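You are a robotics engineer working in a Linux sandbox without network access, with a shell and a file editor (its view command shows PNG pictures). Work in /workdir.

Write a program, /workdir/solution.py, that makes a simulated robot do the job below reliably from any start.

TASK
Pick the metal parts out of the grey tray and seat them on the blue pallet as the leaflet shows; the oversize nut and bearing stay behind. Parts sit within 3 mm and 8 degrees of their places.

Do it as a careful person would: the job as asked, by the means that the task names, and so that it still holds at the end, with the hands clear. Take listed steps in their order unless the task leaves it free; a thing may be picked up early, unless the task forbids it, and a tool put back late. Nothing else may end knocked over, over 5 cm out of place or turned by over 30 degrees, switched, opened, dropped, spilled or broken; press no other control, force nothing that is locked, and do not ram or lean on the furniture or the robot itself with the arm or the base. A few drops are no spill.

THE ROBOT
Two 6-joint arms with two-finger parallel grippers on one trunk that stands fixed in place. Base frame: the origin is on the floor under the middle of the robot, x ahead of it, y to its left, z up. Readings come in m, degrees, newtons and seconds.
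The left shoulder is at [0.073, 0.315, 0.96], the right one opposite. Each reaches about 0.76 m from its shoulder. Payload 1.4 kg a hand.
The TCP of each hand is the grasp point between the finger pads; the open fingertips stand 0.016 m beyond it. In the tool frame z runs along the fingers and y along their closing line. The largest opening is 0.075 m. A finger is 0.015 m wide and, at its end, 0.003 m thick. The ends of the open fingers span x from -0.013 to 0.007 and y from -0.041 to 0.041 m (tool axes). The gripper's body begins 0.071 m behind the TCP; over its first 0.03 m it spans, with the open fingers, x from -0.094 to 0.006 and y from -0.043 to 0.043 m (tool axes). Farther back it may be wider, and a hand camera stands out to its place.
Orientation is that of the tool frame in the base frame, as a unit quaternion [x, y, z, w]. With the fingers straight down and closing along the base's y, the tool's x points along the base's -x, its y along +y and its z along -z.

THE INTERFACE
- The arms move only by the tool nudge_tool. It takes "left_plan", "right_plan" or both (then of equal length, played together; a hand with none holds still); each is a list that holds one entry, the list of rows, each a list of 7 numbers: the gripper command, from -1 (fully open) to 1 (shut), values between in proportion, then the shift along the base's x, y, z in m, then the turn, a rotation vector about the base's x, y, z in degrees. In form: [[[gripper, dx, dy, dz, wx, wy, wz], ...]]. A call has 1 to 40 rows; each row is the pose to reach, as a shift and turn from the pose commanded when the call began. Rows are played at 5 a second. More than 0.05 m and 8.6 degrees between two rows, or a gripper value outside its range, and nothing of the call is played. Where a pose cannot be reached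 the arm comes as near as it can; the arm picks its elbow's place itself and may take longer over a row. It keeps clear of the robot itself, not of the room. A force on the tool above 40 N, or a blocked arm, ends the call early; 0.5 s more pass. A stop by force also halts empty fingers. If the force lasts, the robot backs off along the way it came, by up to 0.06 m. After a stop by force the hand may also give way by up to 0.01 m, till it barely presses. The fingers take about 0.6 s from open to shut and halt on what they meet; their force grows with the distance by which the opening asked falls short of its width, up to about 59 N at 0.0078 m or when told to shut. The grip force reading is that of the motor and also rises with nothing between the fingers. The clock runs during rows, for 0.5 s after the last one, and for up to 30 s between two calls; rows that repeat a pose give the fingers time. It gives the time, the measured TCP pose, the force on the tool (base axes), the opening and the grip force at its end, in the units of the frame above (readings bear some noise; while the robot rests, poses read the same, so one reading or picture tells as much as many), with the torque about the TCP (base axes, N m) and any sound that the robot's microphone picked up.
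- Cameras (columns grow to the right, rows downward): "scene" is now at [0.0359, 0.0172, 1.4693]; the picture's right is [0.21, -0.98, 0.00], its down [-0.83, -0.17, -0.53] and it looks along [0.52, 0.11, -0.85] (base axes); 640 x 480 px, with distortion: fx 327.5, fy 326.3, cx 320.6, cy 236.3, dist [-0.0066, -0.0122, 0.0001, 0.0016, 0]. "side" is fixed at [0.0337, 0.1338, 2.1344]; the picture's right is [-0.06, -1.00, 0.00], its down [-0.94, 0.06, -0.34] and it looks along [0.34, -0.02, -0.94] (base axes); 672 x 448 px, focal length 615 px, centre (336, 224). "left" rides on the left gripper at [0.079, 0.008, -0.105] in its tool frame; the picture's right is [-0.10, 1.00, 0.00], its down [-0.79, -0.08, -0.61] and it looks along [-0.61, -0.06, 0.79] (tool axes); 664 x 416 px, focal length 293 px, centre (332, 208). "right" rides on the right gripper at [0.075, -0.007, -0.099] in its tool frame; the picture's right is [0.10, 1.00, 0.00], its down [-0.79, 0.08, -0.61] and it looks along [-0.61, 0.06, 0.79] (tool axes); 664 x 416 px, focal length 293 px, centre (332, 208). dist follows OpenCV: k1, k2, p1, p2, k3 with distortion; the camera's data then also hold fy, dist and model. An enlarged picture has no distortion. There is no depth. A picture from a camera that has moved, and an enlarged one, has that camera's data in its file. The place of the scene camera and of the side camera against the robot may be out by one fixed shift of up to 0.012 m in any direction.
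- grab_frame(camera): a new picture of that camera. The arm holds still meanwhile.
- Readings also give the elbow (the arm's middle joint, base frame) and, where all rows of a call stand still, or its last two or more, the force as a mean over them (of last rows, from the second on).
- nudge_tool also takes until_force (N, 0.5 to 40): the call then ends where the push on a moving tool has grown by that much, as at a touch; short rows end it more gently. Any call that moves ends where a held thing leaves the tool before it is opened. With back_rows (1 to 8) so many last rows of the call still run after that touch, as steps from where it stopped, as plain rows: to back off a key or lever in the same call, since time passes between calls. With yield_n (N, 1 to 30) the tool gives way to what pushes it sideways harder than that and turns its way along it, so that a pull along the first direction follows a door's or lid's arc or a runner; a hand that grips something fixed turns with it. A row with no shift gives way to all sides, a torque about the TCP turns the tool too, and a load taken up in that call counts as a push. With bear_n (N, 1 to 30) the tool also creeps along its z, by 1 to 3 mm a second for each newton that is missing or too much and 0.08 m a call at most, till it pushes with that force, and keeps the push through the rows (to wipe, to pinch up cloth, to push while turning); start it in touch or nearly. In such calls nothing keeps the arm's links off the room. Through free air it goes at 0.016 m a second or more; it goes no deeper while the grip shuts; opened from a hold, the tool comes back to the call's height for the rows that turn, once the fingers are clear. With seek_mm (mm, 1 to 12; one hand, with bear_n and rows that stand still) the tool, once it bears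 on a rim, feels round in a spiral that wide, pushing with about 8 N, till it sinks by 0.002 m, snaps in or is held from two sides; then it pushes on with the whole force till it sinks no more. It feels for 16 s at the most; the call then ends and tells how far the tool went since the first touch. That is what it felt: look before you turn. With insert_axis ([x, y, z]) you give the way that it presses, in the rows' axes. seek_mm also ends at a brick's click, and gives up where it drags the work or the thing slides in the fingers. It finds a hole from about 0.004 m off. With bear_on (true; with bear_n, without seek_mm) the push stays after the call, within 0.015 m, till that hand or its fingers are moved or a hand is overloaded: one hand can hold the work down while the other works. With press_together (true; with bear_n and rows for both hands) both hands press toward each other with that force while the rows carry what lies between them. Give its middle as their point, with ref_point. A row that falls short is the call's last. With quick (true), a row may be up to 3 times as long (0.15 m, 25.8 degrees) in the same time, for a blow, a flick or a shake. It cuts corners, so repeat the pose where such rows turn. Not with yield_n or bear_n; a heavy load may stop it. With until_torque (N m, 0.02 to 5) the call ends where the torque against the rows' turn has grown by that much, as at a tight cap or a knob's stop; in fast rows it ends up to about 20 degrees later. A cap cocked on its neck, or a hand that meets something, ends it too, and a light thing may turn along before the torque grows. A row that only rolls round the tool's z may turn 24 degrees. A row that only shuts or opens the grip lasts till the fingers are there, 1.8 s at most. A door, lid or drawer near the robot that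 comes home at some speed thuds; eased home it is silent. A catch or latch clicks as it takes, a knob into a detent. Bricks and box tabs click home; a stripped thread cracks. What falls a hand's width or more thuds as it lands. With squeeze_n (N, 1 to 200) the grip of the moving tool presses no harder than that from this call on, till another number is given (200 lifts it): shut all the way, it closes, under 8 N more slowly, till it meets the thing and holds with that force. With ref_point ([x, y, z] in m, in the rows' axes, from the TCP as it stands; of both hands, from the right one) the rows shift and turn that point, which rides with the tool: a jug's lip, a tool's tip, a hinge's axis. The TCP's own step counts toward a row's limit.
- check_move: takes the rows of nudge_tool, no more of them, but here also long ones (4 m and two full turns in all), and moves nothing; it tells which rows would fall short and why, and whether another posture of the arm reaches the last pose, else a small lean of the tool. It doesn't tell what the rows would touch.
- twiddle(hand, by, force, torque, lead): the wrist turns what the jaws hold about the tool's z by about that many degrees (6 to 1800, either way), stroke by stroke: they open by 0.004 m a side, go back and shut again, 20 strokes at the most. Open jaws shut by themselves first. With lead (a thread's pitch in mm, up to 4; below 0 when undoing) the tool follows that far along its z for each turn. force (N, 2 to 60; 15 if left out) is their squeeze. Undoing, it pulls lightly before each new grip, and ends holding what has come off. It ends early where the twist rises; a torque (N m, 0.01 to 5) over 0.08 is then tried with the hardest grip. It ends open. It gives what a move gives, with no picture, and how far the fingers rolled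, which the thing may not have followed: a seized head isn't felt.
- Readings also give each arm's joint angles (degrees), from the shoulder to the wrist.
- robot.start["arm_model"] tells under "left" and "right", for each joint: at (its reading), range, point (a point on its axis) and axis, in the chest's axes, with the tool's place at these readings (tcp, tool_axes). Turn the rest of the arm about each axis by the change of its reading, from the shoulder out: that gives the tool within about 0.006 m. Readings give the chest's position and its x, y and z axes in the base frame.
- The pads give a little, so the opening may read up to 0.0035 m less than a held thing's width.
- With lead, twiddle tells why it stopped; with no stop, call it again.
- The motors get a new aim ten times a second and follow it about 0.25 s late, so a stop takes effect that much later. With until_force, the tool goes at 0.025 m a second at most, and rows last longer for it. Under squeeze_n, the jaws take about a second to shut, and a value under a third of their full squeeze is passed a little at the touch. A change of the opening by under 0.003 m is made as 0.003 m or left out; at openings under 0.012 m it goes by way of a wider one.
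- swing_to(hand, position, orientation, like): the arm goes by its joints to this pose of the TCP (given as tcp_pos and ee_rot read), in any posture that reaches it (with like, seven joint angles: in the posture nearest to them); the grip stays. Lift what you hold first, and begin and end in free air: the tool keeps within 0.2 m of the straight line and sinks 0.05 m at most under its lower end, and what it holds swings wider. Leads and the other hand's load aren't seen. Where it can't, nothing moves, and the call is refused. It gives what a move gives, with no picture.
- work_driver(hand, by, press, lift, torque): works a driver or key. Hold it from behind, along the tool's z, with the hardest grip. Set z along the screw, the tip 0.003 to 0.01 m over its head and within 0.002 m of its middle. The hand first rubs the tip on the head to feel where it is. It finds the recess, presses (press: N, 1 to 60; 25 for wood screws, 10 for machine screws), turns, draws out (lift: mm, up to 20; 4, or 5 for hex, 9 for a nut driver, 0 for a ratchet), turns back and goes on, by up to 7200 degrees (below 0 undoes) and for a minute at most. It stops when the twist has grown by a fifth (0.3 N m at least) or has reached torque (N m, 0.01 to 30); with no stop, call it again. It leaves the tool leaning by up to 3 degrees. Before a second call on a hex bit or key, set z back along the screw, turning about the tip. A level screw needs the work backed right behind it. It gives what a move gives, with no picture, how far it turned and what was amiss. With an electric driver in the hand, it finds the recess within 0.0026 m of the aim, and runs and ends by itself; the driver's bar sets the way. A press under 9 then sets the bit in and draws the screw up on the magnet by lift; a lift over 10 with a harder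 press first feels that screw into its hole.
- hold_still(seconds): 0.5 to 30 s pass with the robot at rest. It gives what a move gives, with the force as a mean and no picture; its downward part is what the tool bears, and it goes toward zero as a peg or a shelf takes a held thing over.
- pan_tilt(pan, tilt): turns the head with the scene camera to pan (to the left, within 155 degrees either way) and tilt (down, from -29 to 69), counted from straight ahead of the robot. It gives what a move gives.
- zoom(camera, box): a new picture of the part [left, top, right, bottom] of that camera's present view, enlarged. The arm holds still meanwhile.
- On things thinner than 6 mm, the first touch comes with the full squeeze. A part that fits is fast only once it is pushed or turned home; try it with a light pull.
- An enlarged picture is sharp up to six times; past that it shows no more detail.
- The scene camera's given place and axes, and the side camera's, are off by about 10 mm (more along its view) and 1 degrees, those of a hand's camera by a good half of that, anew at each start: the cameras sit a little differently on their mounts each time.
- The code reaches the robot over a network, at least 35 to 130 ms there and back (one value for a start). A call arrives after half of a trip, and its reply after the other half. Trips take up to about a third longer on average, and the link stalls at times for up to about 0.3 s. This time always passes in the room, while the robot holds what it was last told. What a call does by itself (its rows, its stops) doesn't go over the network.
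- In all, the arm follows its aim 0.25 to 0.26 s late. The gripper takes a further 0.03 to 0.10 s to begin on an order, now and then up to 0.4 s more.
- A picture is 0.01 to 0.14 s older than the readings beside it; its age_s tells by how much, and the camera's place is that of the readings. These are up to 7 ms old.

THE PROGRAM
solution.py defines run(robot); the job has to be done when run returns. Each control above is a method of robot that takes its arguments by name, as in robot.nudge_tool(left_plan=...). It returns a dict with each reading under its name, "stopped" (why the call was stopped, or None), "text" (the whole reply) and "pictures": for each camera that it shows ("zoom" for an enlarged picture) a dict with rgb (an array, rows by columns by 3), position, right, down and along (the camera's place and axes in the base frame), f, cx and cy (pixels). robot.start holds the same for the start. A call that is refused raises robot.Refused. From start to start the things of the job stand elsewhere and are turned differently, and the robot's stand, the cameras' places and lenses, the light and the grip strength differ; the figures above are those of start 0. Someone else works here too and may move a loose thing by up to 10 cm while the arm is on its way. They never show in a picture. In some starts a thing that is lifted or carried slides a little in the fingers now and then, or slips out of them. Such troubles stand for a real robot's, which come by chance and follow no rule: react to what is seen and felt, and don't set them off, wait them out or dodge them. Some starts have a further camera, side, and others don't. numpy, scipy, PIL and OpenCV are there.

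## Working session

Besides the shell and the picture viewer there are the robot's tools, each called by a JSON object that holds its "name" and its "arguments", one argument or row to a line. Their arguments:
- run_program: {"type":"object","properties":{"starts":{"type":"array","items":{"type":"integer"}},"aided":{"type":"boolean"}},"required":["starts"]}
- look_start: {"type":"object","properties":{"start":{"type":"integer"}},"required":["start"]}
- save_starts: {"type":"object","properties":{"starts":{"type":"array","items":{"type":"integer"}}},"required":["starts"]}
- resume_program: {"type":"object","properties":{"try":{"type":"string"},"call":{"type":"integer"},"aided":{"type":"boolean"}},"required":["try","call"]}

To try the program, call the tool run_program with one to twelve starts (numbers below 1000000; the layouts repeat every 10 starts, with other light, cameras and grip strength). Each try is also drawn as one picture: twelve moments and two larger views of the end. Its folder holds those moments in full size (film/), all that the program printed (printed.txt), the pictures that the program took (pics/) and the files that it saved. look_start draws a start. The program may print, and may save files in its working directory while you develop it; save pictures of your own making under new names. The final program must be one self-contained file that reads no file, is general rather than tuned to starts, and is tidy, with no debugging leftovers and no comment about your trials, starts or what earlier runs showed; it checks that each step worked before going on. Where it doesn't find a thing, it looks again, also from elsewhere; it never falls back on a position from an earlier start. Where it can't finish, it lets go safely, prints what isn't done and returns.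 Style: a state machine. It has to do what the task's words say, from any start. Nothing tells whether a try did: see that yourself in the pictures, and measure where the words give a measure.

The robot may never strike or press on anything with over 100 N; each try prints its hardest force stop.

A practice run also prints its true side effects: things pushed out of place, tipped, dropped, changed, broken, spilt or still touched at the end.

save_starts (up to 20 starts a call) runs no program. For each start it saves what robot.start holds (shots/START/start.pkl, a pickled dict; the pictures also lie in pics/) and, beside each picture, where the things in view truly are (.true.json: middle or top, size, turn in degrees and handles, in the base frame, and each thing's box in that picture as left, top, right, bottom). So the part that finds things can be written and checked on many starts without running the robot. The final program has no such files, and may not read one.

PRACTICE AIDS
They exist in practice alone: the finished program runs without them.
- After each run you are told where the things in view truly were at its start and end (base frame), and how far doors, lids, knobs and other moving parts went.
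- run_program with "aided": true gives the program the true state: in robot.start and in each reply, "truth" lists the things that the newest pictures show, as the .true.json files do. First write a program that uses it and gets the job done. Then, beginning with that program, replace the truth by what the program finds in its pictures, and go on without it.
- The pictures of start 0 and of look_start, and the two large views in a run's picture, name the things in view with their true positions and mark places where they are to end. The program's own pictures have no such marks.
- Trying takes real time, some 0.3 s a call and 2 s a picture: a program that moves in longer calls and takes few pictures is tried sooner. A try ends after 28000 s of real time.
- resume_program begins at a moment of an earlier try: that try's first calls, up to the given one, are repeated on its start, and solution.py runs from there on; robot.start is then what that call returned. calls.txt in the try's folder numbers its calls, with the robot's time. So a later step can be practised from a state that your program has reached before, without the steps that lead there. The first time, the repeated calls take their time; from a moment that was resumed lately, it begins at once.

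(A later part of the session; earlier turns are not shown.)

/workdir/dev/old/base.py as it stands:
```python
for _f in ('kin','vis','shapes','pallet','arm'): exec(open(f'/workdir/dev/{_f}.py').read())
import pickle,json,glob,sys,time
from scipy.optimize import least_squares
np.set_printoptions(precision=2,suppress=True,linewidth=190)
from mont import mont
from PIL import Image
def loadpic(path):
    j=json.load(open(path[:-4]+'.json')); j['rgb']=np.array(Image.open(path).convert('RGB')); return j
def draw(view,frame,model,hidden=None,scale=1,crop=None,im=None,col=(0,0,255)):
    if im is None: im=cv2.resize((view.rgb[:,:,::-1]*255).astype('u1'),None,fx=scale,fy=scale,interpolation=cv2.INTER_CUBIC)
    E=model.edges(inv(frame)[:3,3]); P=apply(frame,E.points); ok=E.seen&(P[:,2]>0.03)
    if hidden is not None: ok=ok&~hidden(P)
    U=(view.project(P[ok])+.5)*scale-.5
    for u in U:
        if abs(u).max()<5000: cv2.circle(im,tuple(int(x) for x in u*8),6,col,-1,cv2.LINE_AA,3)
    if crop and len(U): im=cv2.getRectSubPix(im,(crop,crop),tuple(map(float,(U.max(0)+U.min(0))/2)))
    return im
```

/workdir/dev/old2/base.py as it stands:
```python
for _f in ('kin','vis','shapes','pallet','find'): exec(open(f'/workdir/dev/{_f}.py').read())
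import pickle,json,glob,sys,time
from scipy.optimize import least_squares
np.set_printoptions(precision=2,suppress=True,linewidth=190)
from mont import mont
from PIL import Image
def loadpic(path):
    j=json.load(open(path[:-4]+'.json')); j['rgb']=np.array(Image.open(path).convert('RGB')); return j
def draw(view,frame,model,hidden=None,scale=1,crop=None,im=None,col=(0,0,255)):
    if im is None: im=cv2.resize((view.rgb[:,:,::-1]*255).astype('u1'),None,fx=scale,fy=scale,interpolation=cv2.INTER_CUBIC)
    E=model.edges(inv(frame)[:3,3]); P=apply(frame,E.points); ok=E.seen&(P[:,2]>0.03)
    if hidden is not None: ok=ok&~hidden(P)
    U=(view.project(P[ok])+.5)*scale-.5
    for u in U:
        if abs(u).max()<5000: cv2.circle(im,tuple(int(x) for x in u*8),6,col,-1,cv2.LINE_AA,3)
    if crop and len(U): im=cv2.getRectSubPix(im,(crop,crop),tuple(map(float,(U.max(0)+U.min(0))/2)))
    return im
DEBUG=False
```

```bash
cd /workdir/dev; cat arm.py; cat base.py
```

```text
# ---------------------------------------------------------------- the arms

TIP = np.array([0.005, 0.0, 0.016])
FULL_OPENING = 0.075
PARK = np.array([-52, 2, 92, 80, 90, 0]) * DEG
FRICTION = np.array([0.27, 0.45, 0.32, 0.27, 0.28, 0.25]) * DEG
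PLAY = np.array([0.05, 0.1, 0.1, 0.1, 0.1, 0.1]) * DEG
ERROR_SPREAD = np.repeat([0.04, 0.02, 0.025, 0.02, 0.012], [6, 4, 3, 2, 3])


def finger_back(z):
    """The tool's x of a finger's slanted edge at the tool's z."""
    return np.interp(z, [-0.054, -0.04, -0.019, 0.016], [-0.094, -0.054, -0.03, -0.005])


def finger_thickness(z):
    return np.interp(z, [-0.049, -0.011, 0.016], [0.022, 0.007, 0.003])


def loads(q):
    """Stand-ins for gravity's torque on the joints."""
    _, lean, elbow, bend, roll, _ = np.moveaxis(q, -1, 0)
    upper, fore, pitch = np.sin(lean), np.sin(lean + elbow - FORE_SKEW), lean + elbow + bend - math.pi
    hand, none = -np.sin(pitch) * np.sin(roll), 0 * lean
    return np.stack([none, upper + 0.8 * fore + 0.25 * hand - 1.3, fore + 0.3 * hand - 0.95, hand,
                     np.cos(roll) * np.cos(pitch), none], -1)


def eased(count):
    part = np.arange(1, count + 1) / count
    return part * part * (3 - 2 * part) if count > 3 else part


def enlarged(link, camera, lens, points, most):
    """A picture of that camera, enlarged round these points as far as they allow; lens is a whole view of it."""
    if points is not None:
        pixels = np.clip(lens.pixels(points), 0, lens.size)
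        half = lens.size / 2 * max(1 / most, (np.ptp(pixels, axis=0) / lens.size).max())
        if half[0] < 0.45 * lens.size[0]:
            middle = np.clip((pixels.min(0) + pixels.max(0)) / 2, half, lens.size - half)
            box = np.r_[middle - half, middle + half].round(1).tolist()
            return View(link.call("zoom", camera=camera, box=box)["pictures"]["zoom"])
    return View(link.call("grab_frame", camera=camera)["pictures"][camera])


class Arm:
    """One arm: its readings, what is known of their errors, its camera and its motion."""

    def __init__(self, link, hand):
        self.link, self.hand = link, hand
        self.read(link.robot.start)
        self.command, self.way, self.grip = self.q, np.zeros(6), -1.0
        self.lens = View(link.robot.start["pictures"][hand])
        self.mount = inv(forward(hand, self.q)) @ self.lens.frame
        self.sightings = []
        self.adopt(np.zeros(len(ERROR_SPREAD)))

    def read(self, reply):
        q = np.radians(np.delete(reply[self.hand + "_joint angles"], 2))
        places = forward(self.hand, q + np.r_[np.zeros((1, 6)), 1e-5 * np.eye(6)])[:, :3, 3]
        slope, miss = (places[1:] - places[0]).T / 1e-5, reply[self.hand + "_tcp_pos"] - places[0]
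        self.q = q + slope.T @ np.linalg.solve(slope @ slope.T + 0.02 * np.eye(3), miss)
        self.opening = reply[self.hand + "_gripper_width"]

    def adopt(self, errors):
        """Takes on these errors: the joints' offsets and sag, the base's shift and tilt, and the hand's twist."""
        self.errors, foot = errors, shoulder(self.hand)
        self.base = pose(rot([*errors[13:15], 0]), foot + errors[10:13]) @ pose(shift=-foot)
        self.twist = pose(rot(errors[15:]), TIP) @ pose(shift=-TIP)

    def drift(self, q):
        return self.errors[:6] + np.r_[0, self.errors[6:10], 0] * loads(q)

    def tool(self, q=None):
        """Where the tool truly is at these readings."""
        q = self.q if q is None else q
        return self.base @ forward(self.hand, q + self.drift(q)) @ self.twist

    def solve(self, tools, margin=0.03):
        """The readings at which the tool truly has these poses; not a number where it cannot."""
        true = inverse(self.hand, inv(self.base) @ tools @ inv(self.twist))
        q = true - self.drift(true - self.drift(true))
        fine = ((q > LOW + margin) & (q < HIGH - margin)).all(-1) & (q[..., 2] > FORE_SKEW + 0.14 + 3 * margin)
        return np.where(fine[..., None], q, np.nan)

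    def learn(self, known, view, fit):
        """Refits the arm's errors to all its sightings of things whose poses are known."""
        lever = np.eye(6)
        lever[:3, 3:] = np.cross(np.eye(3), apply(inv(fit.frame), self.tool()[:3, 3]))
        noise = 4 * fit.covariance + lever @ np.diag([0.0007 ** 2] * 3 + [0.003 ** 2] * 3) @ lever.T
        self.sightings.append((self.q, self.mount @ inv(view.frame) @ fit.frame, known,
                               np.linalg.inv(np.linalg.cholesky(noise))))
        qs, seen, knowns, weights = (np.array(column) for column in zip(*self.sightings))

        def misses(errors):
            self.adopt(errors)
            steps = step_between(self.tool(qs) @ seen, knowns)
            return np.r_[(weights @ steps[..., None]).ravel(), errors / ERROR_SPREAD]

        self.adopt(least_squares(misses, self.errors, x_scale=0.01, loss="soft_l1", f_scale=3).x)

    def look(self, points=None, most=6.0):
        """A picture of the hand's camera: all of it, or enlarged round these points."""
        tool, opening = self.tool(), self.opening
        self.lens.frame = tool @ self.mount
        view = enlarged(self.link, self.hand, self.lens, points, most)
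        view.frame, view.hides = self.lens.frame, lambda places: self.hides(apply(inv(tool), places), opening)
        return view

    def hides(self, points, opening):
        """Which points, given in the tool's frame, the fingers or the gripper's body hide from the camera."""
        eye, half, margin = self.mount[:3, 3], opening / 2, 1.2 * MM
        run = points - eye

        def crossing(axis, level):
            part = (level - eye[axis]) / np.where(np.abs(run[..., axis]) < 1e-9, 1e-9, run[..., axis])
            return (part > 0) & (part < 1), np.moveaxis(eye + part[..., None] * run, -1, 0)

        met, (x, y, z) = crossing(0, 0.007)
        hidden = met & (z < TIP[2] + margin) & (np.abs(y) > half - margin) & (np.abs(y) < half + finger_thickness(z) + margin)
        hidden |= met & (z < -0.055)
        for side in (-1, 1):
            met, (x, y, z) = crossing(1, side * (half - 0.4 * MM))
            hidden |= met & (z < TIP[2] + margin) & (x < 0.007 + margin) & (x > finger_back(z) - margin)
        return hidden

    def send(self, commands, **options):
        """Plays joint commands as rows of tool poses; tells whether all were played."""
        steps, last = [], self.command
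        for q in commands:
            gap = step_between(forward(self.hand, last), forward(self.hand, q))
            count = int(max(length(gap[:3]) / 0.044, length(gap[3:]) / 0.135)) + 1
            steps += list(np.linspace(last, q, count + 1)[1:])
            last = q
        for first in range(0, len(steps), 40):
            origin, tools = forward(self.hand, self.command), forward(self.hand, np.array(steps[first:first + 40]))
            rows = np.c_[[self.grip] * len(tools), tools[:, :3, 3] - origin[:3, 3],
                         np.degrees(rotvec(tools[:, :3, :3] @ origin[:3, :3].T))]
            if self.link.call("nudge_tool", **{self.hand + "_plan": [rows.tolist()]}, **options)["stopped"]:
                self.command, self.way = self.q, np.zeros(6)
                return False
            self.command = steps[first:first + 40][-1]
        return True

    def follow(self, path, gain=0.2, **options):
        """Moves through joint readings, leading each joint by its friction; learns by gain from where it ends."""
        commands, last = [], self.q
        for q in path:
            moving = np.abs(q - last) > PLAY
            self.way, last = np.where(moving, np.sign(q - last), self.way), np.where(moving, q, last)
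            commands.append(q + self.way * FRICTION)
        if not self.send(commands, **options):
            return False
        miss = path[-1] - self.q
        self.command = self.command - (1.0 if gain and np.abs(miss).max() > 1.5 * DEG else gain) * miss
        return True

    def swing(self, *stops, pace=0.035):
        """Moves by the joints through these readings, easing in and out; pace is the tool's step per row."""
        stops = np.array([self.q, *stops])
        tools = forward(self.hand, stops)
        gaps = step_between(tools[:-1], tools[1:])
        rows = np.max([length(gaps[:, :3]), length(gaps[:, 3:]) / 3.2, np.abs(np.diff(stops, axis=0)).max(1) / 3.7], 0) / pace
        rows = np.cumsum(np.r_[0, rows + 1e-3])
        marks = eased(int(rows[-1] * 1.2) + 2) * rows[-1]
        return self.follow(np.array([np.interp(marks, rows, column) for column in stops.T]).T)

    def glide(self, *tools, pace=0.012, gain=0.2, **options):
        """Moves the tool in straight lines through these poses; tells whether it could."""
        path, last = [], self.tool()
        for tool in tools:
            gap = step_between(last, tool)
            parts = eased(int(max(length(gap[:3]), length(gap[3:]) / 5) / pace) + 2)
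            path.append(self.solve(moved(last, np.outer(parts, gap)), 0.0))
            last = tool
        path = np.concatenate(path)
        return not np.isnan(path[-1, 0]) and self.follow(path[~np.isnan(path[:, 0])], gain, **options)

    def aim_opening(self, opening):
        """Sets the opening that the next rows ask for."""
        self.grip = float(np.clip(1 - 2 * opening / FULL_OPENING, -1, 1))

    def aimed_opening(self):
        return (1 - self.grip) / 2 * FULL_OPENING

    def set_opening(self, opening, **options):
        self.aim_opening(opening)
        return self.send([self.command] * 2, **options)

    def find_fingertips(self):
        """Places the camera on the tool by the open fingertips: the tops of what darkens when the fingers open."""
        self.set_opening(0.01)
        shut = self.look(apply(self.tool(), TIP + corners([0.012, 0.05, 0.012])))
        self.set_opening(FULL_OPENING)
        opened = self.look(apply(self.tool(), TIP + corners([0.012, 0.05, 0.012])))
        before, after = (view.smooth(1.0).sum(-1) for view in (shut, opened))
        before = before * np.median(after[:40] / (before[:40] + 1e-4))
        dark = cv2.morphologyEx((after < 0.55 * before).astype(np.uint8), cv2.MORPH_OPEN, np.ones((3, 3), np.uint8))
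        count, labels, stats, _ = cv2.connectedComponentsWithStats(dark)
        if count < 3:
            return False
        pixels = []
        for label in 1 + np.argsort(-stats[1:, cv2.CC_STAT_AREA])[:2]:
            rows, columns = np.nonzero(labels == label)
            pixels.append([columns[rows <= rows.min() + opened.focal[0] / 130].mean(), rows.min() - 0.5])
        rays = unit(opened.rays(sorted(pixels))) @ self.mount[:3, :3].T
        tips = TIP + np.outer([-1, 1], Y) * (self.opening / 2 + 1.5 * MM)
        across = np.eye(3) - rays[:, :, None] * rays[:, None, :]
        place = np.linalg.solve(across.sum(0), (across @ tips[:, :, None]).sum(0))[:, 0]
        if length(across[0] @ (tips[0] - place)) > 1.5 * MM or length(place - self.mount[:3, 3]) > 0.035:
            return False
        self.mount = pose(self.mount[:3, :3], place)
        return True


class Head:
    """The scene camera; trim is the turn that levels it."""

    def __init__(self, link):
        self.link, self.trim = link, np.eye(4)
        self.whole, self.closeups = None, []

    def turn(self, pan, tilt):
        self.link.call("pan_tilt", pan=pan, tilt=tilt)
        self.whole = None

    def level(self, frame):
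        """Turns the picture of the room about the camera until that frame stands upright; gives the frame."""
        before = self.whole.frame
        self.whole.frame = turned(before, onto(frame[:3, 2], Z))
        self.trim = self.trim @ inv(before) @ self.whole.frame
        return self.whole.frame @ inv(before) @ frame

    def look(self, points=None, most=6.0):
        view = enlarged(self.link, "scene", self.whole, points, most)
        view.frame = view.frame @ self.trim
        if points is None:
            self.whole, self.closeups = view, []
        return view

    def closeup(self, centre, radius=0.045):
        """The sharpest picture round a point, taken anew unless one since the last whole picture shows it."""
        points = centre + corners([radius, radius, 0.01])
        for view in self.closeups:
            if view.holds(view.pixels(points)).all():
                return view
        self.closeups.append(self.look(points))
        return self.closeups[-1]


class Link:
    """The robot's calls, with the arms' readings kept up to date."""

    def __init__(self, robot):
        self.robot = robot
        self.arms = [Arm(self, hand) for hand in SIDE]
        self.head = Head(self)

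    def call(self, name, **arguments):
        reply = getattr(self.robot, name)(**arguments)
        if "left_tcp_pos" in reply:
            for arm in self.arms:
                arm.read(reply)
        return reply
for _f in ('kin','vis','shapes','pallet','arm','find','plan'): exec(open(f'/workdir/dev/{_f}.py').read())
import pickle,json,glob,sys,time
from scipy.optimize import least_squares
np.set_printoptions(precision=2,suppress=True,linewidth=190)
from mont import mont
from PIL import Image
def loadpic(path):
    j=json.load(open(path[:-4]+'.json')); j['rgb']=np.array(Image.open(path).convert('RGB')); return j
def draw(view,frame,model,scale=1,crop=None,im=None,col=(0,0,255)):
    if im is None: im=cv2.resize((view.rgb[:,:,::-1]*255).astype('u1'),None,fx=scale,fy=scale,interpolation=cv2.INTER_CUBIC)
    E=edges_in_sight(model,view,frame); P=apply(frame,E.points)
    U=(view.pixels(P[E.seen])+.5)*scale-.5
    for u in U:
        if abs(u).max()<5000: cv2.circle(im,tuple(int(x) for x in u*8),6,col,-1,cv2.LINE_AA,3)
    if crop and len(U): im=cv2.getRectSubPix(im,(crop,crop),tuple(map(float,(U.max(0)+U.min(0))/2)))
    return im
DEBUG=False
class Replay:
    """plays back a recorded run call by call"""
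    class Refused(Exception): pass
    def __init__(s,folder):
        s.folder=folder; R=pickle.load(open(folder+'/rec.pkl','rb')); s.start,s.log,s.notes=R['start'],R['log'],R['notes']; s.i=0
        files=sorted((f for f in glob.glob(folder+'/pics/*.png') if '/000_' not in f),key=lambda f:int(f.split('/')[-1].split('_')[0]))
        s.files=dict(zip([i for i,l in enumerate(s.log) if l[2]['pictures']],files))
    def reply(s,i):
        a=dict(s.log[i][2]); a['pictures']={c:dict(p,rgb=np.array(Image.open(s.files[i]).convert('RGB'))) for c,p in a['pictures'].items()}
        return a
    def __getattr__(s,name):
        def f(**k):
            assert s.log[s.i][0]==name,(s.i+1,s.log[s.i][0],name)
            s.i+=1; return s.reply(s.i-1)
        return f
def opening(folder):
    r=Replay(folder); link=Link(r); scene=Scene(link.head)
    for arm in link.arms:
        arm.swing(np.array([-25,-5,88,55,90,0])*DEG); ok=arm.find_fingertips(); arm.swing(PARK)
    link.head.turn(0,55)
    ok=scene.survey([apply(a.tool(),hand_points(a,a.opening)) for a in link.arms])
    return r,link,scene
def restored(s):
    """scene and calibrated arms from run 014"""
    r=Replay(f'/workdir/runs/014_start{s}'); link=Link(r); scene=Scene(link.head); n=r.notes[-1]
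    _,scene.pallet.frame,scene.tray.frame,parts,scene.bare,scene.tall,C,cal=n
    link.head.whole=View(r.reply(13)['pictures']['scene']); link.head.whole.frame=C
    scene.table.height=scene.tray.frame[2,3]-.117; scene.foam.height=scene.tray.frame[2,3]-.053; scene.pallet.frame[2,3]=scene.deck.height=scene.table.height+.025
    scene.parts=[Part(KINDS[k],f,scene.foam) for k,f in parts]
    for a,(e,m) in zip(link.arms,cal): a.adopt(e); a.mount=m; a.q=PARK
    return link,scene
```

```bash
cd /workdir/dev; cat find.py
```

```text
# ---------------------------------------------------------------- finding things in pictures

def disc(radius):
    return cv2.getStructuringElement(cv2.MORPH_ELLIPSE, (2 * int(round(radius)) + 1,) * 2)


def opened(mask, radius):
    return cv2.morphologyEx(mask.astype(np.uint8), cv2.MORPH_OPEN, disc(radius)).astype(bool)


def colours(view):
    return cv2.GaussianBlur(view.rgb, (0, 0), 1).transpose(2, 0, 1)


def tint(view):
    """Each pixel's colour, whatever its brightness: the logarithms of red and green over blue."""
    light = np.log(view.smooth(1.0) + 0.004)
    return light[..., :2] - light[..., 2:]


def blue_mask(view):
    red, green, blue = colours(view)
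    return (blue - red > np.maximum(0.42 * blue, 0.15)) & (blue > green)


def warm_mask(view):
    """Bronze, brass and the red seal."""
    red, _, blue = colours(view)
    return (red - blue > 0.6 * red) & (red > 0.15)


def wood_mask(view, wood):
    """The pixels that have the table's colour, lit or in shade."""
    red, green = (tint(view) - np.log(wood[:2] / wood[2])).transpose(2, 0, 1)
    return (np.abs(red) < 0.45) & (np.abs(green - 0.55 * red) < 0.16) & (view.smooth(1.0)[..., 0] > 0.25 * wood[0])


def patches(mask, scale, least=70e-6):
    """The mask's patches of at least that area (square metres), largest first; scale is in pixels per metre."""
    mask = cv2.morphologyEx(opened(mask, 1.1 * MM * scale).astype(np.uint8), cv2.MORPH_CLOSE, disc(3 * MM * scale))
    _, labels, stats, _ = cv2.connectedComponentsWithStats(mask)
    areas = stats[1:, cv2.CC_STAT_AREA]
    return [labels == label + 1 for label in np.argsort(-areas) if areas[label] > least * scale ** 2]


def footprint(view, patch, height):
    """The middle, the long side and the heading of a patch that lies at this height."""
    flat = view.on_plane(np.argwhere(patch)[:, ::-1], height)[:, :2]
    middle, sides, angle = cv2.minAreaRect(flat.astype(np.float32))
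    return np.array([*middle, height]), sorted(sides), (angle + (90 if sides[1] > sides[0] else 0)) * DEG


def pallet_guesses(view, height=None):
    """Rough poses of the pallet, from the largest blue patches; without a height, their size tells how far off they are."""
    eye = view.frame[:3, 3]
    for patch in patches(blue_mask(view), 1 / MM)[:3]:
        middle, sides, yaw = footprint(view, patch, eye[2] - 1)
        drop = (Pallet.LENGTH + Pallet.WIDTH + 0.012) / sum(sides) if height is None else eye[2] - height
        yield pose(rot(yaw * Z), eye + drop * (middle - eye))


def tray_guesses(view, height, wood):
    """Rough poses of the tray: a bright rim with dark inside it and the table round it."""
    cell, xs, ys = 6 * MM, np.arange(0.0, 1.1, 6 * MM), np.arange(-0.9, 0.9, 6 * MM)
    pixels = view.pixels(grid(xs, ys, [height])).reshape(len(xs), len(ys), 2).astype(np.float32)
    bright = np.log(view.sample(pixels, 1.0).mean(-1) + 0.01)
    table = cv2.remap(wood_mask(view, wood).astype(np.float32), pixels[..., 0], pixels[..., 1], cv2.INTER_NEAREST)
    found = []
    for yaw in np.arange(-90, 90, 3) * DEG:
        local = np.abs(grid(span(0.3, cell), span(0.3, cell), [0]) @ rot(yaw * Z))[:, :2]
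        beyond = (local - np.array(Tray.OUTER) / 2).max(1).reshape(len(span(0.3, cell)), -1)
        rim, inside, round_it = (band / band.sum() for band in (
            (beyond > -0.014) & (beyond < 0), (beyond > -0.04) & (beyond < -0.016), (beyond > 0.003) & (beyond < 0.03)))
        score = cv2.filter2D(bright, -1, rim - inside) + cv2.filter2D(table, -1, round_it - rim - inside)
        row, column = np.unravel_index(score.argmax(), score.shape)
        found.append((score.max(), pose(rot(yaw * Z), [xs[row], ys[column], height])))
    scores, frames = (np.array(column) for column in zip(*found))
    yield from distinct(frames, scores, 3, 0.03, 0.2)


def fit_large(thing, view, starts, covariance):
    """The best fit of the pallet or the tray from these rough poses."""
    fits = [fit_edges(thing, view, start, covariance, [9, 6, 4, 3, 2, 1.5, 1, 0.8]) for start in starts]
    return max(fits, key=lambda fit: fit.count, default=Fit(thing.frame))


class Group:
    """Several things as one model, in the frame of the first."""

    def __init__(self, things):
        self.frame = things[0].frame
        self.members = [(thing, inv(self.frame) @ thing.frame) for thing in things]

    def edges(self, eye):
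        edges = Edges()
        for thing, frame in self.members:
            own, axes = thing.edges(apply(inv(frame), eye)), frame[:3, :3].T
            edges.add(apply(frame, own.points), own.along @ axes, own.out @ axes, own.look, own.seen, own.weight)
        return edges.done()


def sight(group, view, reach):
    """Fits a group in the picture of a camera that may be turned by reach (degrees) and be shifted a little."""
    eye, axes = view.frame[:3, 3], view.frame[:3, :3]
    turns = axes @ rot(grid(span(reach, 1), span(reach, 1), span(reach / 2, 4)) * DEG) @ axes.T
    nearer = np.outer(span(reach * 4 * MM, 0.018), unit(group.frame[:3, 3] - eye))
    frames = (pose(turns, eye + nearer[:, None]) @ pose(shift=-eye) @ group.frame).reshape(-1, 4, 4)
    starts = distinct(frames, rank(group, view, frames, 3 * MM), 3, 0.015, 0.1)
    return fit_large(group, view, starts, spread(Z, 0.03, 0.03, 0.1, 0.1))


def refit(part, view, reach, turn=0.0, sink=0.7 * MM, tip=0.01):
    """The best fit of a part within a reach (m) and a turn of its supposed pose."""
    turns = span(turn, 10 * DEG) if part.kind.sides or part.up[2] < 0.9 else [0.0]
    covariance = spread(part.up, 5 * MM, sink, 0.3, tip)
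    fits = [fit_edges(part, view, start, covariance, [2.5, 1.5, 1])
            for start in search(part, view, part.frame, part.middle, reach, 2 * MM, turns, 2)]
    return max(fits, key=lambda fit: fit.count, default=Fit(part.frame))


def colour_match(kind, view, mask):
    """How well the colour under a mask suits a kind, from 0 to 1."""
    warm = warm_mask(view) & mask
    if warm.sum() < 0.15 * mask.sum():
        return 1.0 if kind.hue is None else 0.3
    red, green, _ = colours(view)
    return 0.3 + 0.7 * math.exp(-((np.median(green[warm] / red[warm]) - (kind.hue or 2)) / 0.2) ** 2)


def identify(view, patch, ground, kinds):
    """The part that explains a patch of the picture best, or None."""
    middle, sides, heading = footprint(view, patch, ground.height + 10 * MM)
    light = np.sqrt(view.smooth(1.0).max(-1)) * patch
    best, best_score = None, 0.25
    for kind in kinds:
        size, match = max(2 * kind.shape.radius, kind.shape.height), colour_match(kind, view, patch)
        if not 0.6 * size < sides[1] < size + 0.04 or match < 0.4:
            continue
        for up in kind.rests:
            for yaw in (heading, heading + math.pi) if abs(up[2]) < 0.9 else (heading,):
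                part = Part(kind, kind.resting(up, yaw, middle - 10 * MM * Z), ground)
                fit = refit(part, view, 10 * MM, 10 * DEG if size > 0.05 else 30 * DEG if up[2] > 0.9 else 90 * DEG)
                part.frame = fit.frame
                cover = part.cover(view, 0.5 * MM)
                explained, filled = light[cover].sum() / light.sum(), patch[cover].sum() / max(cover.sum(), 1)
                score = match * fit.share * explained ** 2 * min(1, 2 * filled)
                if DEBUG: note('identify', kind.name, view, part, fit, np.array([match, explained, filled, score]))
                if score > best_score:
                    best, best_score = part, score
    return best


class Ground:
    """A level face that parts can rest on; things(view) masks what on it is not the face itself."""

    def __init__(self, name, things):
        self.name, self.things, self.height = name, things, None


class Scene:
    """What is known of the table and the things on it, in the head camera's levelled frame."""

    def __init__(self, head):
        self.head, self.pallet, self.tray = head, Pallet(), Tray()
        self.foam, self.deck, self.table = (Ground("tray", self.on_foam), Ground("pallet", self.on_deck),
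                                            Ground("table", self.on_table))
        self.parts, self.lumps = [], []
        self.wood = self.outline = self.bare = self.tall = self.held = None

    def survey(self, hands, held=None):
        """Looks at everything anew; hands are the outlines of the parked grippers. Tells whether it found enough."""
        whole, self.held = self.head.look(), held
        if self.wood is None and not self.find_level(whole):
            return False
        if not (self.locate(self.pallet, pallet_guesses(whole, self.deck.height))
                and self.locate(self.tray, tray_guesses(whole, self.table.height + Tray.HEIGHT, self.wood))):
            return False
        for seat in self.pallet.seats:
            seat.filled = seat.filled and (self.sits(seat, self.pallet.view) or self.sits(seat))
        self.map_table(whole, hands)
        self.find_parts()
        return True

    def find_level(self, whole):
        """Levels the head camera by the tray's rim, and learns the table's height and colour."""
        for pallet in pallet_guesses(whole):
            box = apply(pallet, self.pallet.box)
            wood = np.median(whole.smooth(1.0)[whole.silhouette(box, 0.04) & ~whole.silhouette(box, 0.01)], 0) + 0.004
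            for guess in tray_guesses(whole, pallet[2, 3] - Pallet.HEIGHT + Tray.HEIGHT, wood):
                view = self.head.look(apply(guess, self.tray.box * [1.1, 1.1, 1]))
                fit = fit_large(self.tray, view, [guess], spread(Z, 0.03, 0.03, 0.1, 0.1))
                if fit.share > 0.8:
                    self.wood, self.tray.frame = wood, self.head.level(fit.frame)
                    self.table.height = self.tray.frame[2, 3] - Tray.HEIGHT
                    self.foam.height, self.deck.height = self.tray.frame[2, 3] - Tray.DEPTH, self.table.height + Pallet.HEIGHT
                    return True
        return False

    def locate(self, thing, guesses):
        """Finds the pallet or the tray: where it was, or else near one of the guesses."""
        for guess in itertools.chain([] if thing.frame is None else [thing.frame], guesses):
            thing.view = self.head.look(apply(guess, thing.box * [1.1, 1.1, 1]))
            starts = [guess] if guess is thing.frame else [guess, guess @ pose(rot(math.pi * Z))]
            fit = fit_large(thing, thing.view, starts, spread(Z, 0.03, 0.02 * MM, 0.1, 0.0002))
            if DEBUG: note('locate', type(thing).__name__, thing.view, thing, fit)
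            if fit.share > 0.65:
                thing.frame = raised(levelled(fit.frame), guess[2, 3] - fit.frame[2, 3])
                return True
        return False

    def sits(self, seat, view=None):
        """Whether a picture, or else a close-up, shows the seat's part in its place."""
        part = self.pallet.part_in(seat)
        view = view or self.head.closeup(part.middle)
        fit = fit_edges(part, view, part.frame, spread(Z, 2 * MM, 1 * MM, 0.1, 0.1), [2.5, 1.5, 1])
        top = apply(fit.frame, 2 * part.kind.middle) - apply(part.frame, 2 * part.kind.middle)
        turn = length(step_between(part.frame, fit.frame)[3:])
        if DEBUG: note('sits', seat.kind.name, view, part, fit, top * 1e3, turn / DEG)
        return fit.share > 0.45 and length(top) < 2.5 * MM and turn < 5 * DEG

    def fixtures(self, view, margin):
        """A mask of the tray and of the pallet with all that can stand on it."""
        pallet = self.pallet.box + np.outer(self.pallet.box[:, 2] == 0, 0.015 * Z)
        return np.any([view.silhouette(apply(self.tray.frame, self.tray.box), margin),
                       view.silhouette(apply(self.pallet.frame, pallet), margin),
                       *(part.cover(view, margin) for part in self.pallet.seated())], 0)

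    def map_table(self, whole, hands):
        """Finds the table's outline, its bare places, and what stands tall on it."""
        fixtures = self.fixtures(whole, 6 * MM)
        wood = wood_mask(whole, self.wood)
        top = patches(opened(wood, 2) | fixtures, 1 / MM)[0]
        self.outline = whole.on_plane(cv2.convexHull(np.argwhere(top & wood)[:, ::-1])[:, 0], self.table.height)
        other = whole.silhouette(self.outline) & ~top & ~np.any([whole.silhouette(hand, 0.04) for hand in hands], 0)
        self.bare, self.tall = top & wood & ~fixtures, opened(other, 0.04 * whole.scale(self.pallet.frame[:3, 3]))
        self.tall = cv2.dilate(self.tall.astype(np.uint8), disc(12)).astype(bool) & other

    def on_foam(self, view):
        region = view.silhouette(self.tray.outline(Tray.FOAM, Tray.DEPTH, -3 * MM))
        region &= view.silhouette(self.tray.outline(Tray.INNER, 0, -2 * MM))
        light = view.smooth(1.5).max(-1)
        return region & ((light > 2.6 * np.median(light[region]) + 0.004) | warm_mask(view)) if region.any() else region

    def on_deck(self, view):
        region = view.silhouette(apply(self.pallet.frame, self.pallet.box * [0.98, 0.97, 0]))
        for hull in self.pallet.features():
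            region &= ~view.silhouette(hull, 1.5 * MM)
        return region & ~blue_mask(view)

    def on_table(self, view):
        region = view.silhouette(self.outline) & ~self.fixtures(view, 3 * MM)
        return region & ~wood_mask(view, self.wood)

    def missing(self):
        """The kinds of which fewer parts are known than the kit has."""
        known = [part.kind for part in self.parts + self.pallet.seated() + [self.held] if part]
        return [kind for kind in KINDS.values() if known.count(kind) < kind.count]

    def still_there(self, part):
        views = {self.foam: self.tray.view, self.deck: self.pallet.view}
        view = views.get(part.ground) or self.head.closeup(part.middle)
        fit = refit(part, view, 8 * MM, 10 * DEG)
        part.frame = fit.frame
        cover = part.cover(view)
        things = part.ground.things(view) & cover
        if DEBUG: note('still', part.kind.name, view, part, fit, things.sum() / cover.sum())
        return fit.share > 0.4 and things.sum() > 0.2 * cover.sum() and colour_match(part.kind, view, things) > 0.4

    def find_parts(self):
        self.parts, self.lumps = [part for part in self.parts if self.still_there(part)], []
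        for ground, view in ((self.foam, self.tray.view), (self.deck, self.pallet.view), (self.table, self.head.whole)):
            if self.missing():
                self.sweep(ground, view)

    def strays(self, ground, view, place):
        """The patches on a ground that no known part explains."""
        mask = ground.things(view)
        for part in self.parts:
            mask &= ~part.cover(view, 2.5 * MM)
        return patches(mask, view.scale(place))

    def sweep(self, ground, view):
        """Takes a close look at each stray patch on a ground."""
        for patch in self.strays(ground, view, self.tray.frame[:3, 3]):
            middle, sides, _ = footprint(view, patch, ground.height + 10 * MM)
            if sides[1] > 0.12 or sides[0] < 6 * MM or any(length(part.middle - middle) < 0.02 for part in self.parts):
                continue
            close = self.head.closeup(middle)
            near = close.silhouette(middle + circle(sides[1] / 2, 8)[0])
            sharp = max(self.strays(ground, close, middle), key=lambda mask: (mask & near).sum(), default=~near)
            part = identify(close, sharp, ground, self.missing()) if (sharp & near).any() else None
            (self.parts if part else self.lumps).append(part or (middle, sides[1] / 2))
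```

```bash
cd /workdir/dev; cat plan.py
```

```text
# ---------------------------------------------------------------- room for the hands

def hand_points(arm, opening):
    """Points on the fingers, the gripper's body and the camera, in the tool's frame."""
    points = []
    for z in np.array([16, 10, 3, -5, -13, -21, -30, -40, -54]) * MM:
        xs = np.linspace(finger_back(z), 0.007, int((0.007 - finger_back(z)) / 0.011) + 2)
        points.append(grid(xs, np.outer([-1, 1], opening / 2 + np.array([0, finger_thickness(z)])).ravel(), [z]))
    body = grid(np.linspace(-0.094, 0.006, 8), np.linspace(-0.052, 0.052, 8), [-0.065])
    wall = body[(np.abs(body[:, 0] + 0.044) > 0.049) | (np.abs(body[:, 1]) > 0.051)]
    lens = arm.mount[:3, 3]
    points += [body, *(wall - back * Z for back in (0.03, 0.065, 0.11)),
               apply(arm.mount, grid(*[[-0.014, 0, 0.014]] * 2, [0.002, -0.026])),
               np.linspace(lens, [0, lens[1], -0.12], 6)[1:]]
    return np.vstack(points)


class Relief:
    """The heights of all that stands on the table, widened by several margins."""

    CELL, CORNER, SHAPE = 2 * MM, np.array([0.0, -0.8]), (450, 800)
    MARGINS = np.array([2, 4, 6, 10, 14, 24, 44]) * MM

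    def __init__(self, scene, without=()):
        table, pallet, tray, whole = scene.table.height, scene.pallet, scene.tray, scene.head.whole
        self.places = grid(*(np.arange(count) for count in self.SHAPE)).reshape(*self.SHAPE, 2) * self.CELL + self.CORNER
        pixels = whole.pixels(np.dstack([self.places, np.full(self.SHAPE, table)])).astype(np.float32)
        self.bare, tall = (cv2.remap(mask.astype(np.uint8), pixels, None, cv2.INTER_NEAREST) for mask in (scene.bare, scene.tall))
        self.heights = (table + 0.3 * tall).astype(np.float32)
        self.paint(tray.outline(Tray.OUTER), tray.frame[2, 3])
        self.paint(tray.outline(Tray.FOAM), scene.foam.height, 1)
        self.paint(apply(pallet.frame, pallet.box), scene.deck.height)
        for seat in pallet.seats:
            if seat.pin and seat not in without:
                self.paint(apply(pallet.frame, seat.middle + circle(seat.pin[0], 12)[0]), scene.deck.height + seat.pin[1])
        for middle, radius in scene.lumps:
            self.paint(middle + circle(radius, 12)[0], middle[2] + 0.02)
        for part in scene.parts + pallet.seated():
            if part not in without:
                for piece in sorted(apply(part.frame, np.array(part.kind.shape.pieces)), key=lambda p: p[:, 2].max()):
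                    self.paint(piece, piece[:, 2].max())
        self.widened = np.dstack([cv2.dilate(self.heights, disc(margin / self.CELL)) for margin in self.MARGINS])

    def paint(self, points, height, bare=0):
        outline = cv2.convexHull(np.round((points[:, :2] - self.CORNER)[:, ::-1] / self.CELL * 8).astype(np.int32))
        cv2.fillConvexPoly(self.heights, outline, float(height), cv2.LINE_8, 3)
        cv2.fillConvexPoly(self.bare, outline, bare, cv2.LINE_8, 3)

    def cells(self, places):
        cells = np.clip((places[..., :2] - self.CORNER) / self.CELL + 0.5, 0, np.array(self.SHAPE) - 1).astype(int)
        return cells[..., 0], cells[..., 1]

    def clearance(self, tools, points, landing=False):
        """The margin that points of the tool keep in each pose; when landing, the fingertips need it only sideways."""
        places = apply(tools.astype(np.float32), points)
        above = np.clip((0.01 - points[:, 2:]) / 0.03, 0 if landing else 1, 1) * self.MARGINS
        clear = (self.widened[self.cells(places)] + above.astype(np.float32) < places[..., 2:]).all(-2)
        return np.r_[0, self.MARGINS][clear.sum(-1)]


def perch(arm, tool, height):
    """Readings for the tool raised to a height, and drawn toward the shoulder as far as that needs; or None."""
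    inward = unit((shoulder(arm.hand) - tool[:3, 3]) * [1, 1, 0])
    tools = pose(shift=np.outer([0, 0.01, 0.02, 0.035, 0.05, 0.08], inward)) @ raised(tool, max(0, height - tool[2, 3]))
    return next((q for q in arm.solve(tools) if not np.isnan(q[0])), None)


def route(arm, relief, goal, points, wanted=14 * MM):
    """The stops of the lowest way to these readings that keeps the tool's points clear, or None."""
    ends = arm.tool(np.array([arm.q, goal]))
    best, best_cost = None, 50.0
    for rise in (0, 0.02, 0.04, 0.07, 0.1, 0.14, 0.18):
        stops = [perch(arm, end, ends[:, 2, 3].min() + rise) for end in ends] if rise else []
        if any(stop is None for stop in stops):
            continue
        stops = [arm.q, *stops, goal]
        way = np.concatenate([np.linspace(a, b, int(np.abs(b - a).max() / 0.03) + 2) for a, b in zip(stops, stops[1:])])
        tools = arm.tool(way)
        places = apply(tools, points[[0, -1]])
        away = np.minimum(length((places - places[0])[..., :2]).max(1), length((places - places[-1])[..., :2]).max(1))
        need = np.minimum(wanted, 0.5 * away)
        room = relief.clearance(tools, points)
        cost = rise + 100 * np.maximum(1 - (room + 1e-4) / (need + 1e-4), 0).max() ** 2
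        if cost < best_cost:
            best, best_cost = stops[1:], cost
    return best


def viewpoints(arm, relief, thing, count):
    """Readings, as unlike each other as they can be, from which the hand's camera sees the middle of a thing."""
    dice = np.random.default_rng(0)
    heading = math.atan2(*(thing.frame[:3, 3] - shoulder(arm.hand))[1::-1])
    yaw, pitch, roll, far, across, below = dice.uniform([-1.9, -0.3, -0.5, 0.2, -0.35, -0.5], [1.9, 0.3, 0.5, 0.4, 0.35, -0.1],
                                                        (1500, 6)).T
    turn = about(Z, heading) @ about(-Y, pitch + 0.2) @ about(X, roll) @ about(Z, yaw) @ DOWN @ arm.mount[:3, :3]
    sight = (turn @ unit(np.c_[across, below, 1 + 0 * far])[..., None])[..., 0]
    tools = pose(turn, thing.frame[:3, 3] - far[:, None] * sight) @ inv(arm.mount)
    qs = arm.solve(tools, 0.08)
    fine = ~np.isnan(qs[:, 0]) & (sight[:, 2] < -0.6) & (tools[:, 2, 3] < thing.frame[2, 3] + 0.25)
    fine &= (qs[:, 0] > -0.7) & (tools[:, 1, 3] * SIDE[arm.hand] < 0.1)
    qs, tools = qs[fine], tools[fine]
    room = relief.clearance(raised(tools, -0.03), hand_points(arm, FULL_OPENING))
    qs, tools = qs[room > 0.04], tools[room > 0.04]
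    chosen = [np.argmin(np.abs(qs[:, 5]) + np.abs(qs[:, 4] - math.pi / 2) - 5 * tools[:, 2, 3])] if len(qs) else []
    while 0 < len(chosen) < count:
        chosen.append(length((qs[:, None] - qs[chosen]) * [1.5, 1.5, 1.5, 1, 1, 0.5]).min(1).argmax())
    return list(qs[chosen])


# ---------------------------------------------------------------- choosing grips and places

PAD = np.array([-0.0005, 0.0, 0.011])
GAP, LIFT, RELAY = 6 * MM, 0.026, 3.0


class Grip:
    """The tool's pose in a part's frame, the width between the pads, and a cost for being less sure than the best."""

    def __init__(self, frame, width, cost=0.0):
        self.frame, self.width, self.cost = frame, width, cost
        self.opening = min(width + 2 * GAP, FULL_OPENING)


def grips(kind):
    """The ways to take a part: the pads on its axis, the tool pitched about their closing line."""
    pitches = [0, 12, 22, 32] + ([40, 45, 50, 55, 65, 78, 90, 102, 115] if kind.name == "screw" else [])
    ends = np.array([[0.007, 0, TIP[2]], [finger_back(TIP[2]), 0, TIP[2]]]) - PAD
    for rank_, (turn, width, tip_height) in enumerate(kind.holds):
        for pitch in sorted({side * value for value in pitches for side in (-1, 1)}):
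            axes = tool_turn(0, pitch * DEG)
            tips, side = ends @ axes.T, np.sign(pitch)
            back = max(0, (side * tips[:, 0]).max() + 2 * MM - width * MM / 2) if abs(pitch) > 35 else 0
            pad = np.array([-side * back, 0, tip_height * MM - tips[:, 2].min()])
            yield Grip(pose(rot(turn * DEG * Z)) @ pose(axes, pad - axes @ PAD), width * MM, 3.0 * rank_)


class Move:
    """An arm's pose for taking a part or for putting it down, with the part's pose and the cost of all that follows."""

    def __init__(self, cost=math.inf, arm=None, grip=None, frame=None, seat=None):
        self.cost, self.arm, self.grip, self.frame, self.seat = cost, arm, grip, frame, seat


class Planner:
    """Finds the easiest way to bring one part to its seat: at once, or by way of a bare place that both arms reach."""

    def __init__(self, arms, scene, part, seat, dice=None):
        self.arms, self.scene, self.part, self.seat, self.dice = arms, scene, part, seat, dice
        self.relief = Relief(scene, (part, seat))
        self.grips = list(grips(part.kind))

    def efforts(self, arm, grip, frames):
        """For each pose of the part, the least effort of holding it there, and the look-alike pose that it takes."""
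        turns = self.part.kind.turns
        rises = (frames[:, 2, :3] @ (turns @ grip.frame)[:, :3, :3]).transpose(1, 0, 2)
        index = np.nonzero((rises[..., 2] < -0.5) & (np.abs(rises[..., 1]) < 0.13))
        tools = frames[index[0]] @ (turns @ grip.frame)[index[1]]
        q = np.stack([arm.solve(tools, 0.04), arm.solve(raised(tools, LIFT), 0.015)])
        fine = ~np.isnan(q).any((0, 2))
        index, q, tools = tuple(column[fine] for column in index), q[1, fine], tools[fine]
        room = self.relief.clearance(tools, hand_points(arm, grip.opening), landing=True)
        strain = ((q[:, 4] - math.pi / 2) / 1.2) ** 2 + (q[:, 5] / 2.4) ** 4 + 3 * np.maximum(0.8 - q[:, 2], 0)
        costs = np.full(rises.shape[:2], math.inf)
        costs[index] = (np.where(room > 0, np.interp(room / MM, [2, 4, 6, 10, 14], [10, 3, 1.2, 0.3, 0]), math.inf)
                        + strain + 6 * (1 + tools[:, 2, 2]))
        if self.dice:
            costs += self.dice.uniform(0, 1.5) + self.dice.uniform(0, 1.0, costs.shape)
        return costs.min(1), frames @ turns[costs.argmin(1)]

    def seating(self, arm, grip):
        costs, frames = self.efforts(arm, grip, raised(self.scene.pallet.frame @ self.seat.frame, [2 * MM]))
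        return Move(costs[0], arm, grip, raised(frames[0], -2 * MM), self.seat)

    def bare_poses(self, up):
        """Poses of the part, resting this way round, well inside the bare places that the arms reach."""
        kind, relief = self.part.kind, self.relief
        free = cv2.erode(relief.bare, disc(0.02 / relief.CELL)).astype(bool) & (relief.widened[..., 4] < relief.heights + MM)
        places = np.dstack([relief.places, relief.heights])[::12, ::12][free[::12, ::12]]
        reaches = np.array([length(places[:, :2] - shoulder(arm.hand)[:2]) for arm in self.arms])
        places = places[(reaches.min(0) < 0.55) & (reaches.max(0) < 0.8)]
        yaws = np.arange(0, 360 if abs(up[2]) < 0.9 else 360 / (kind.sides or 24), 20 if abs(up[2]) < 0.9 else 15) * DEG
        frames = kind.resting(up, yaws, places[:, None]).reshape(-1, 4, 4)
        return frames[free[relief.cells(apply(frames, kind.shape.hull[::3]))].all(1)]

    def spots(self):
        """Poses of the part on bare places, and the cost of bringing it from each to its seat."""
        frames = self.bare_poses(self.part.kind.rests[0])
        holds = list(itertools.product(self.arms, self.grips))
        efforts = np.array([self.efforts(arm, grip, frames)[0] + grip.cost for arm, grip in holds])
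        held = np.array([self.seating(arm, grip).cost for arm, grip in holds])
        for _ in range(3):
            lying = (efforts + held[:, None]).min(0) + RELAY
            held = np.minimum(held, (efforts + lying).min(1, initial=math.inf))
        return frames[lying < math.inf], lying[lying < math.inf]

    def placing(self, arm, grip):
        """Where the part goes next when this arm holds it so."""
        direct = self.seating(arm, grip)
        if direct.cost < RELAY + 1 or not len(self.spots[0]):
            return direct
        frames, onward = self.spots
        costs, frames = self.efforts(arm, grip, frames)
        best = (costs + onward).argmin()
        return min(direct, Move(costs[best] + onward[best], arm, grip, frames[best]), key=lambda move: move.cost)

    def taking(self):
        """Which arm takes the part, and how."""
        moves = []
        for arm, grip in itertools.product(self.arms, self.grips):
            costs, frames = self.efforts(arm, grip, self.part.frame[None])
            moves.append(Move(costs[0] + grip.cost, arm, grip, frames[0]))
        best = Move()
        for move in sorted(moves, key=lambda move: move.cost):
            if move.cost < best.cost:
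                move.cost += self.placing(move.arm, move.grip).cost
                best = min(best, move, key=lambda move: move.cost)
        return best
```

```bash
cd /workdir/runs/015_start0; cat ../../dev/mont.py; python -c "
import cv2,numpy as np
fs=['n0062_take_screw.jpg','n0080_take_screw.jpg','n0092_take_screw.jpg','n0121_held_screw.jpg','n0133_take_screw.jpg','n0142_take_screw.jpg']
ims=[cv2.imread(f) for f in fs]
cv2.imwrite('/tmp/m.png',np.vstack([np.hstack(ims[i:i+2]) for i in (0,2,4)]))"
```

```text
import sys,cv2,numpy as np
def mont(files,out,cols=3,scale=1.0,label=True):
    I=[]
    for f in files:
        im=cv2.imread(f) if isinstance(f,str) else f
        im=cv2.resize(im,None,fx=scale,fy=scale,interpolation=cv2.INTER_AREA)
        if label and isinstance(f,str): cv2.putText(im,f.split('/')[-1][:-4],(3,14),0,0.5,(0,0,255),1)
        I.append(im)
    h=max(i.shape[0] for i in I);w=max(i.shape[1] for i in I)
    I=[cv2.copyMakeBorder(i,0,h-i.shape[0],0,w-i.shape[1],0) for i in I]
    while len(I)%cols: I.append(np.zeros_like(I[0]))
    cv2.imwrite(out,np.vstack([np.hstack(I[i:i+cols]) for i in range(0,len(I),cols)]))
if __name__=='__main__':
    mont(sys.argv[4:],sys.argv[1],int(sys.argv[2]),float(sys.argv[3]))
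```

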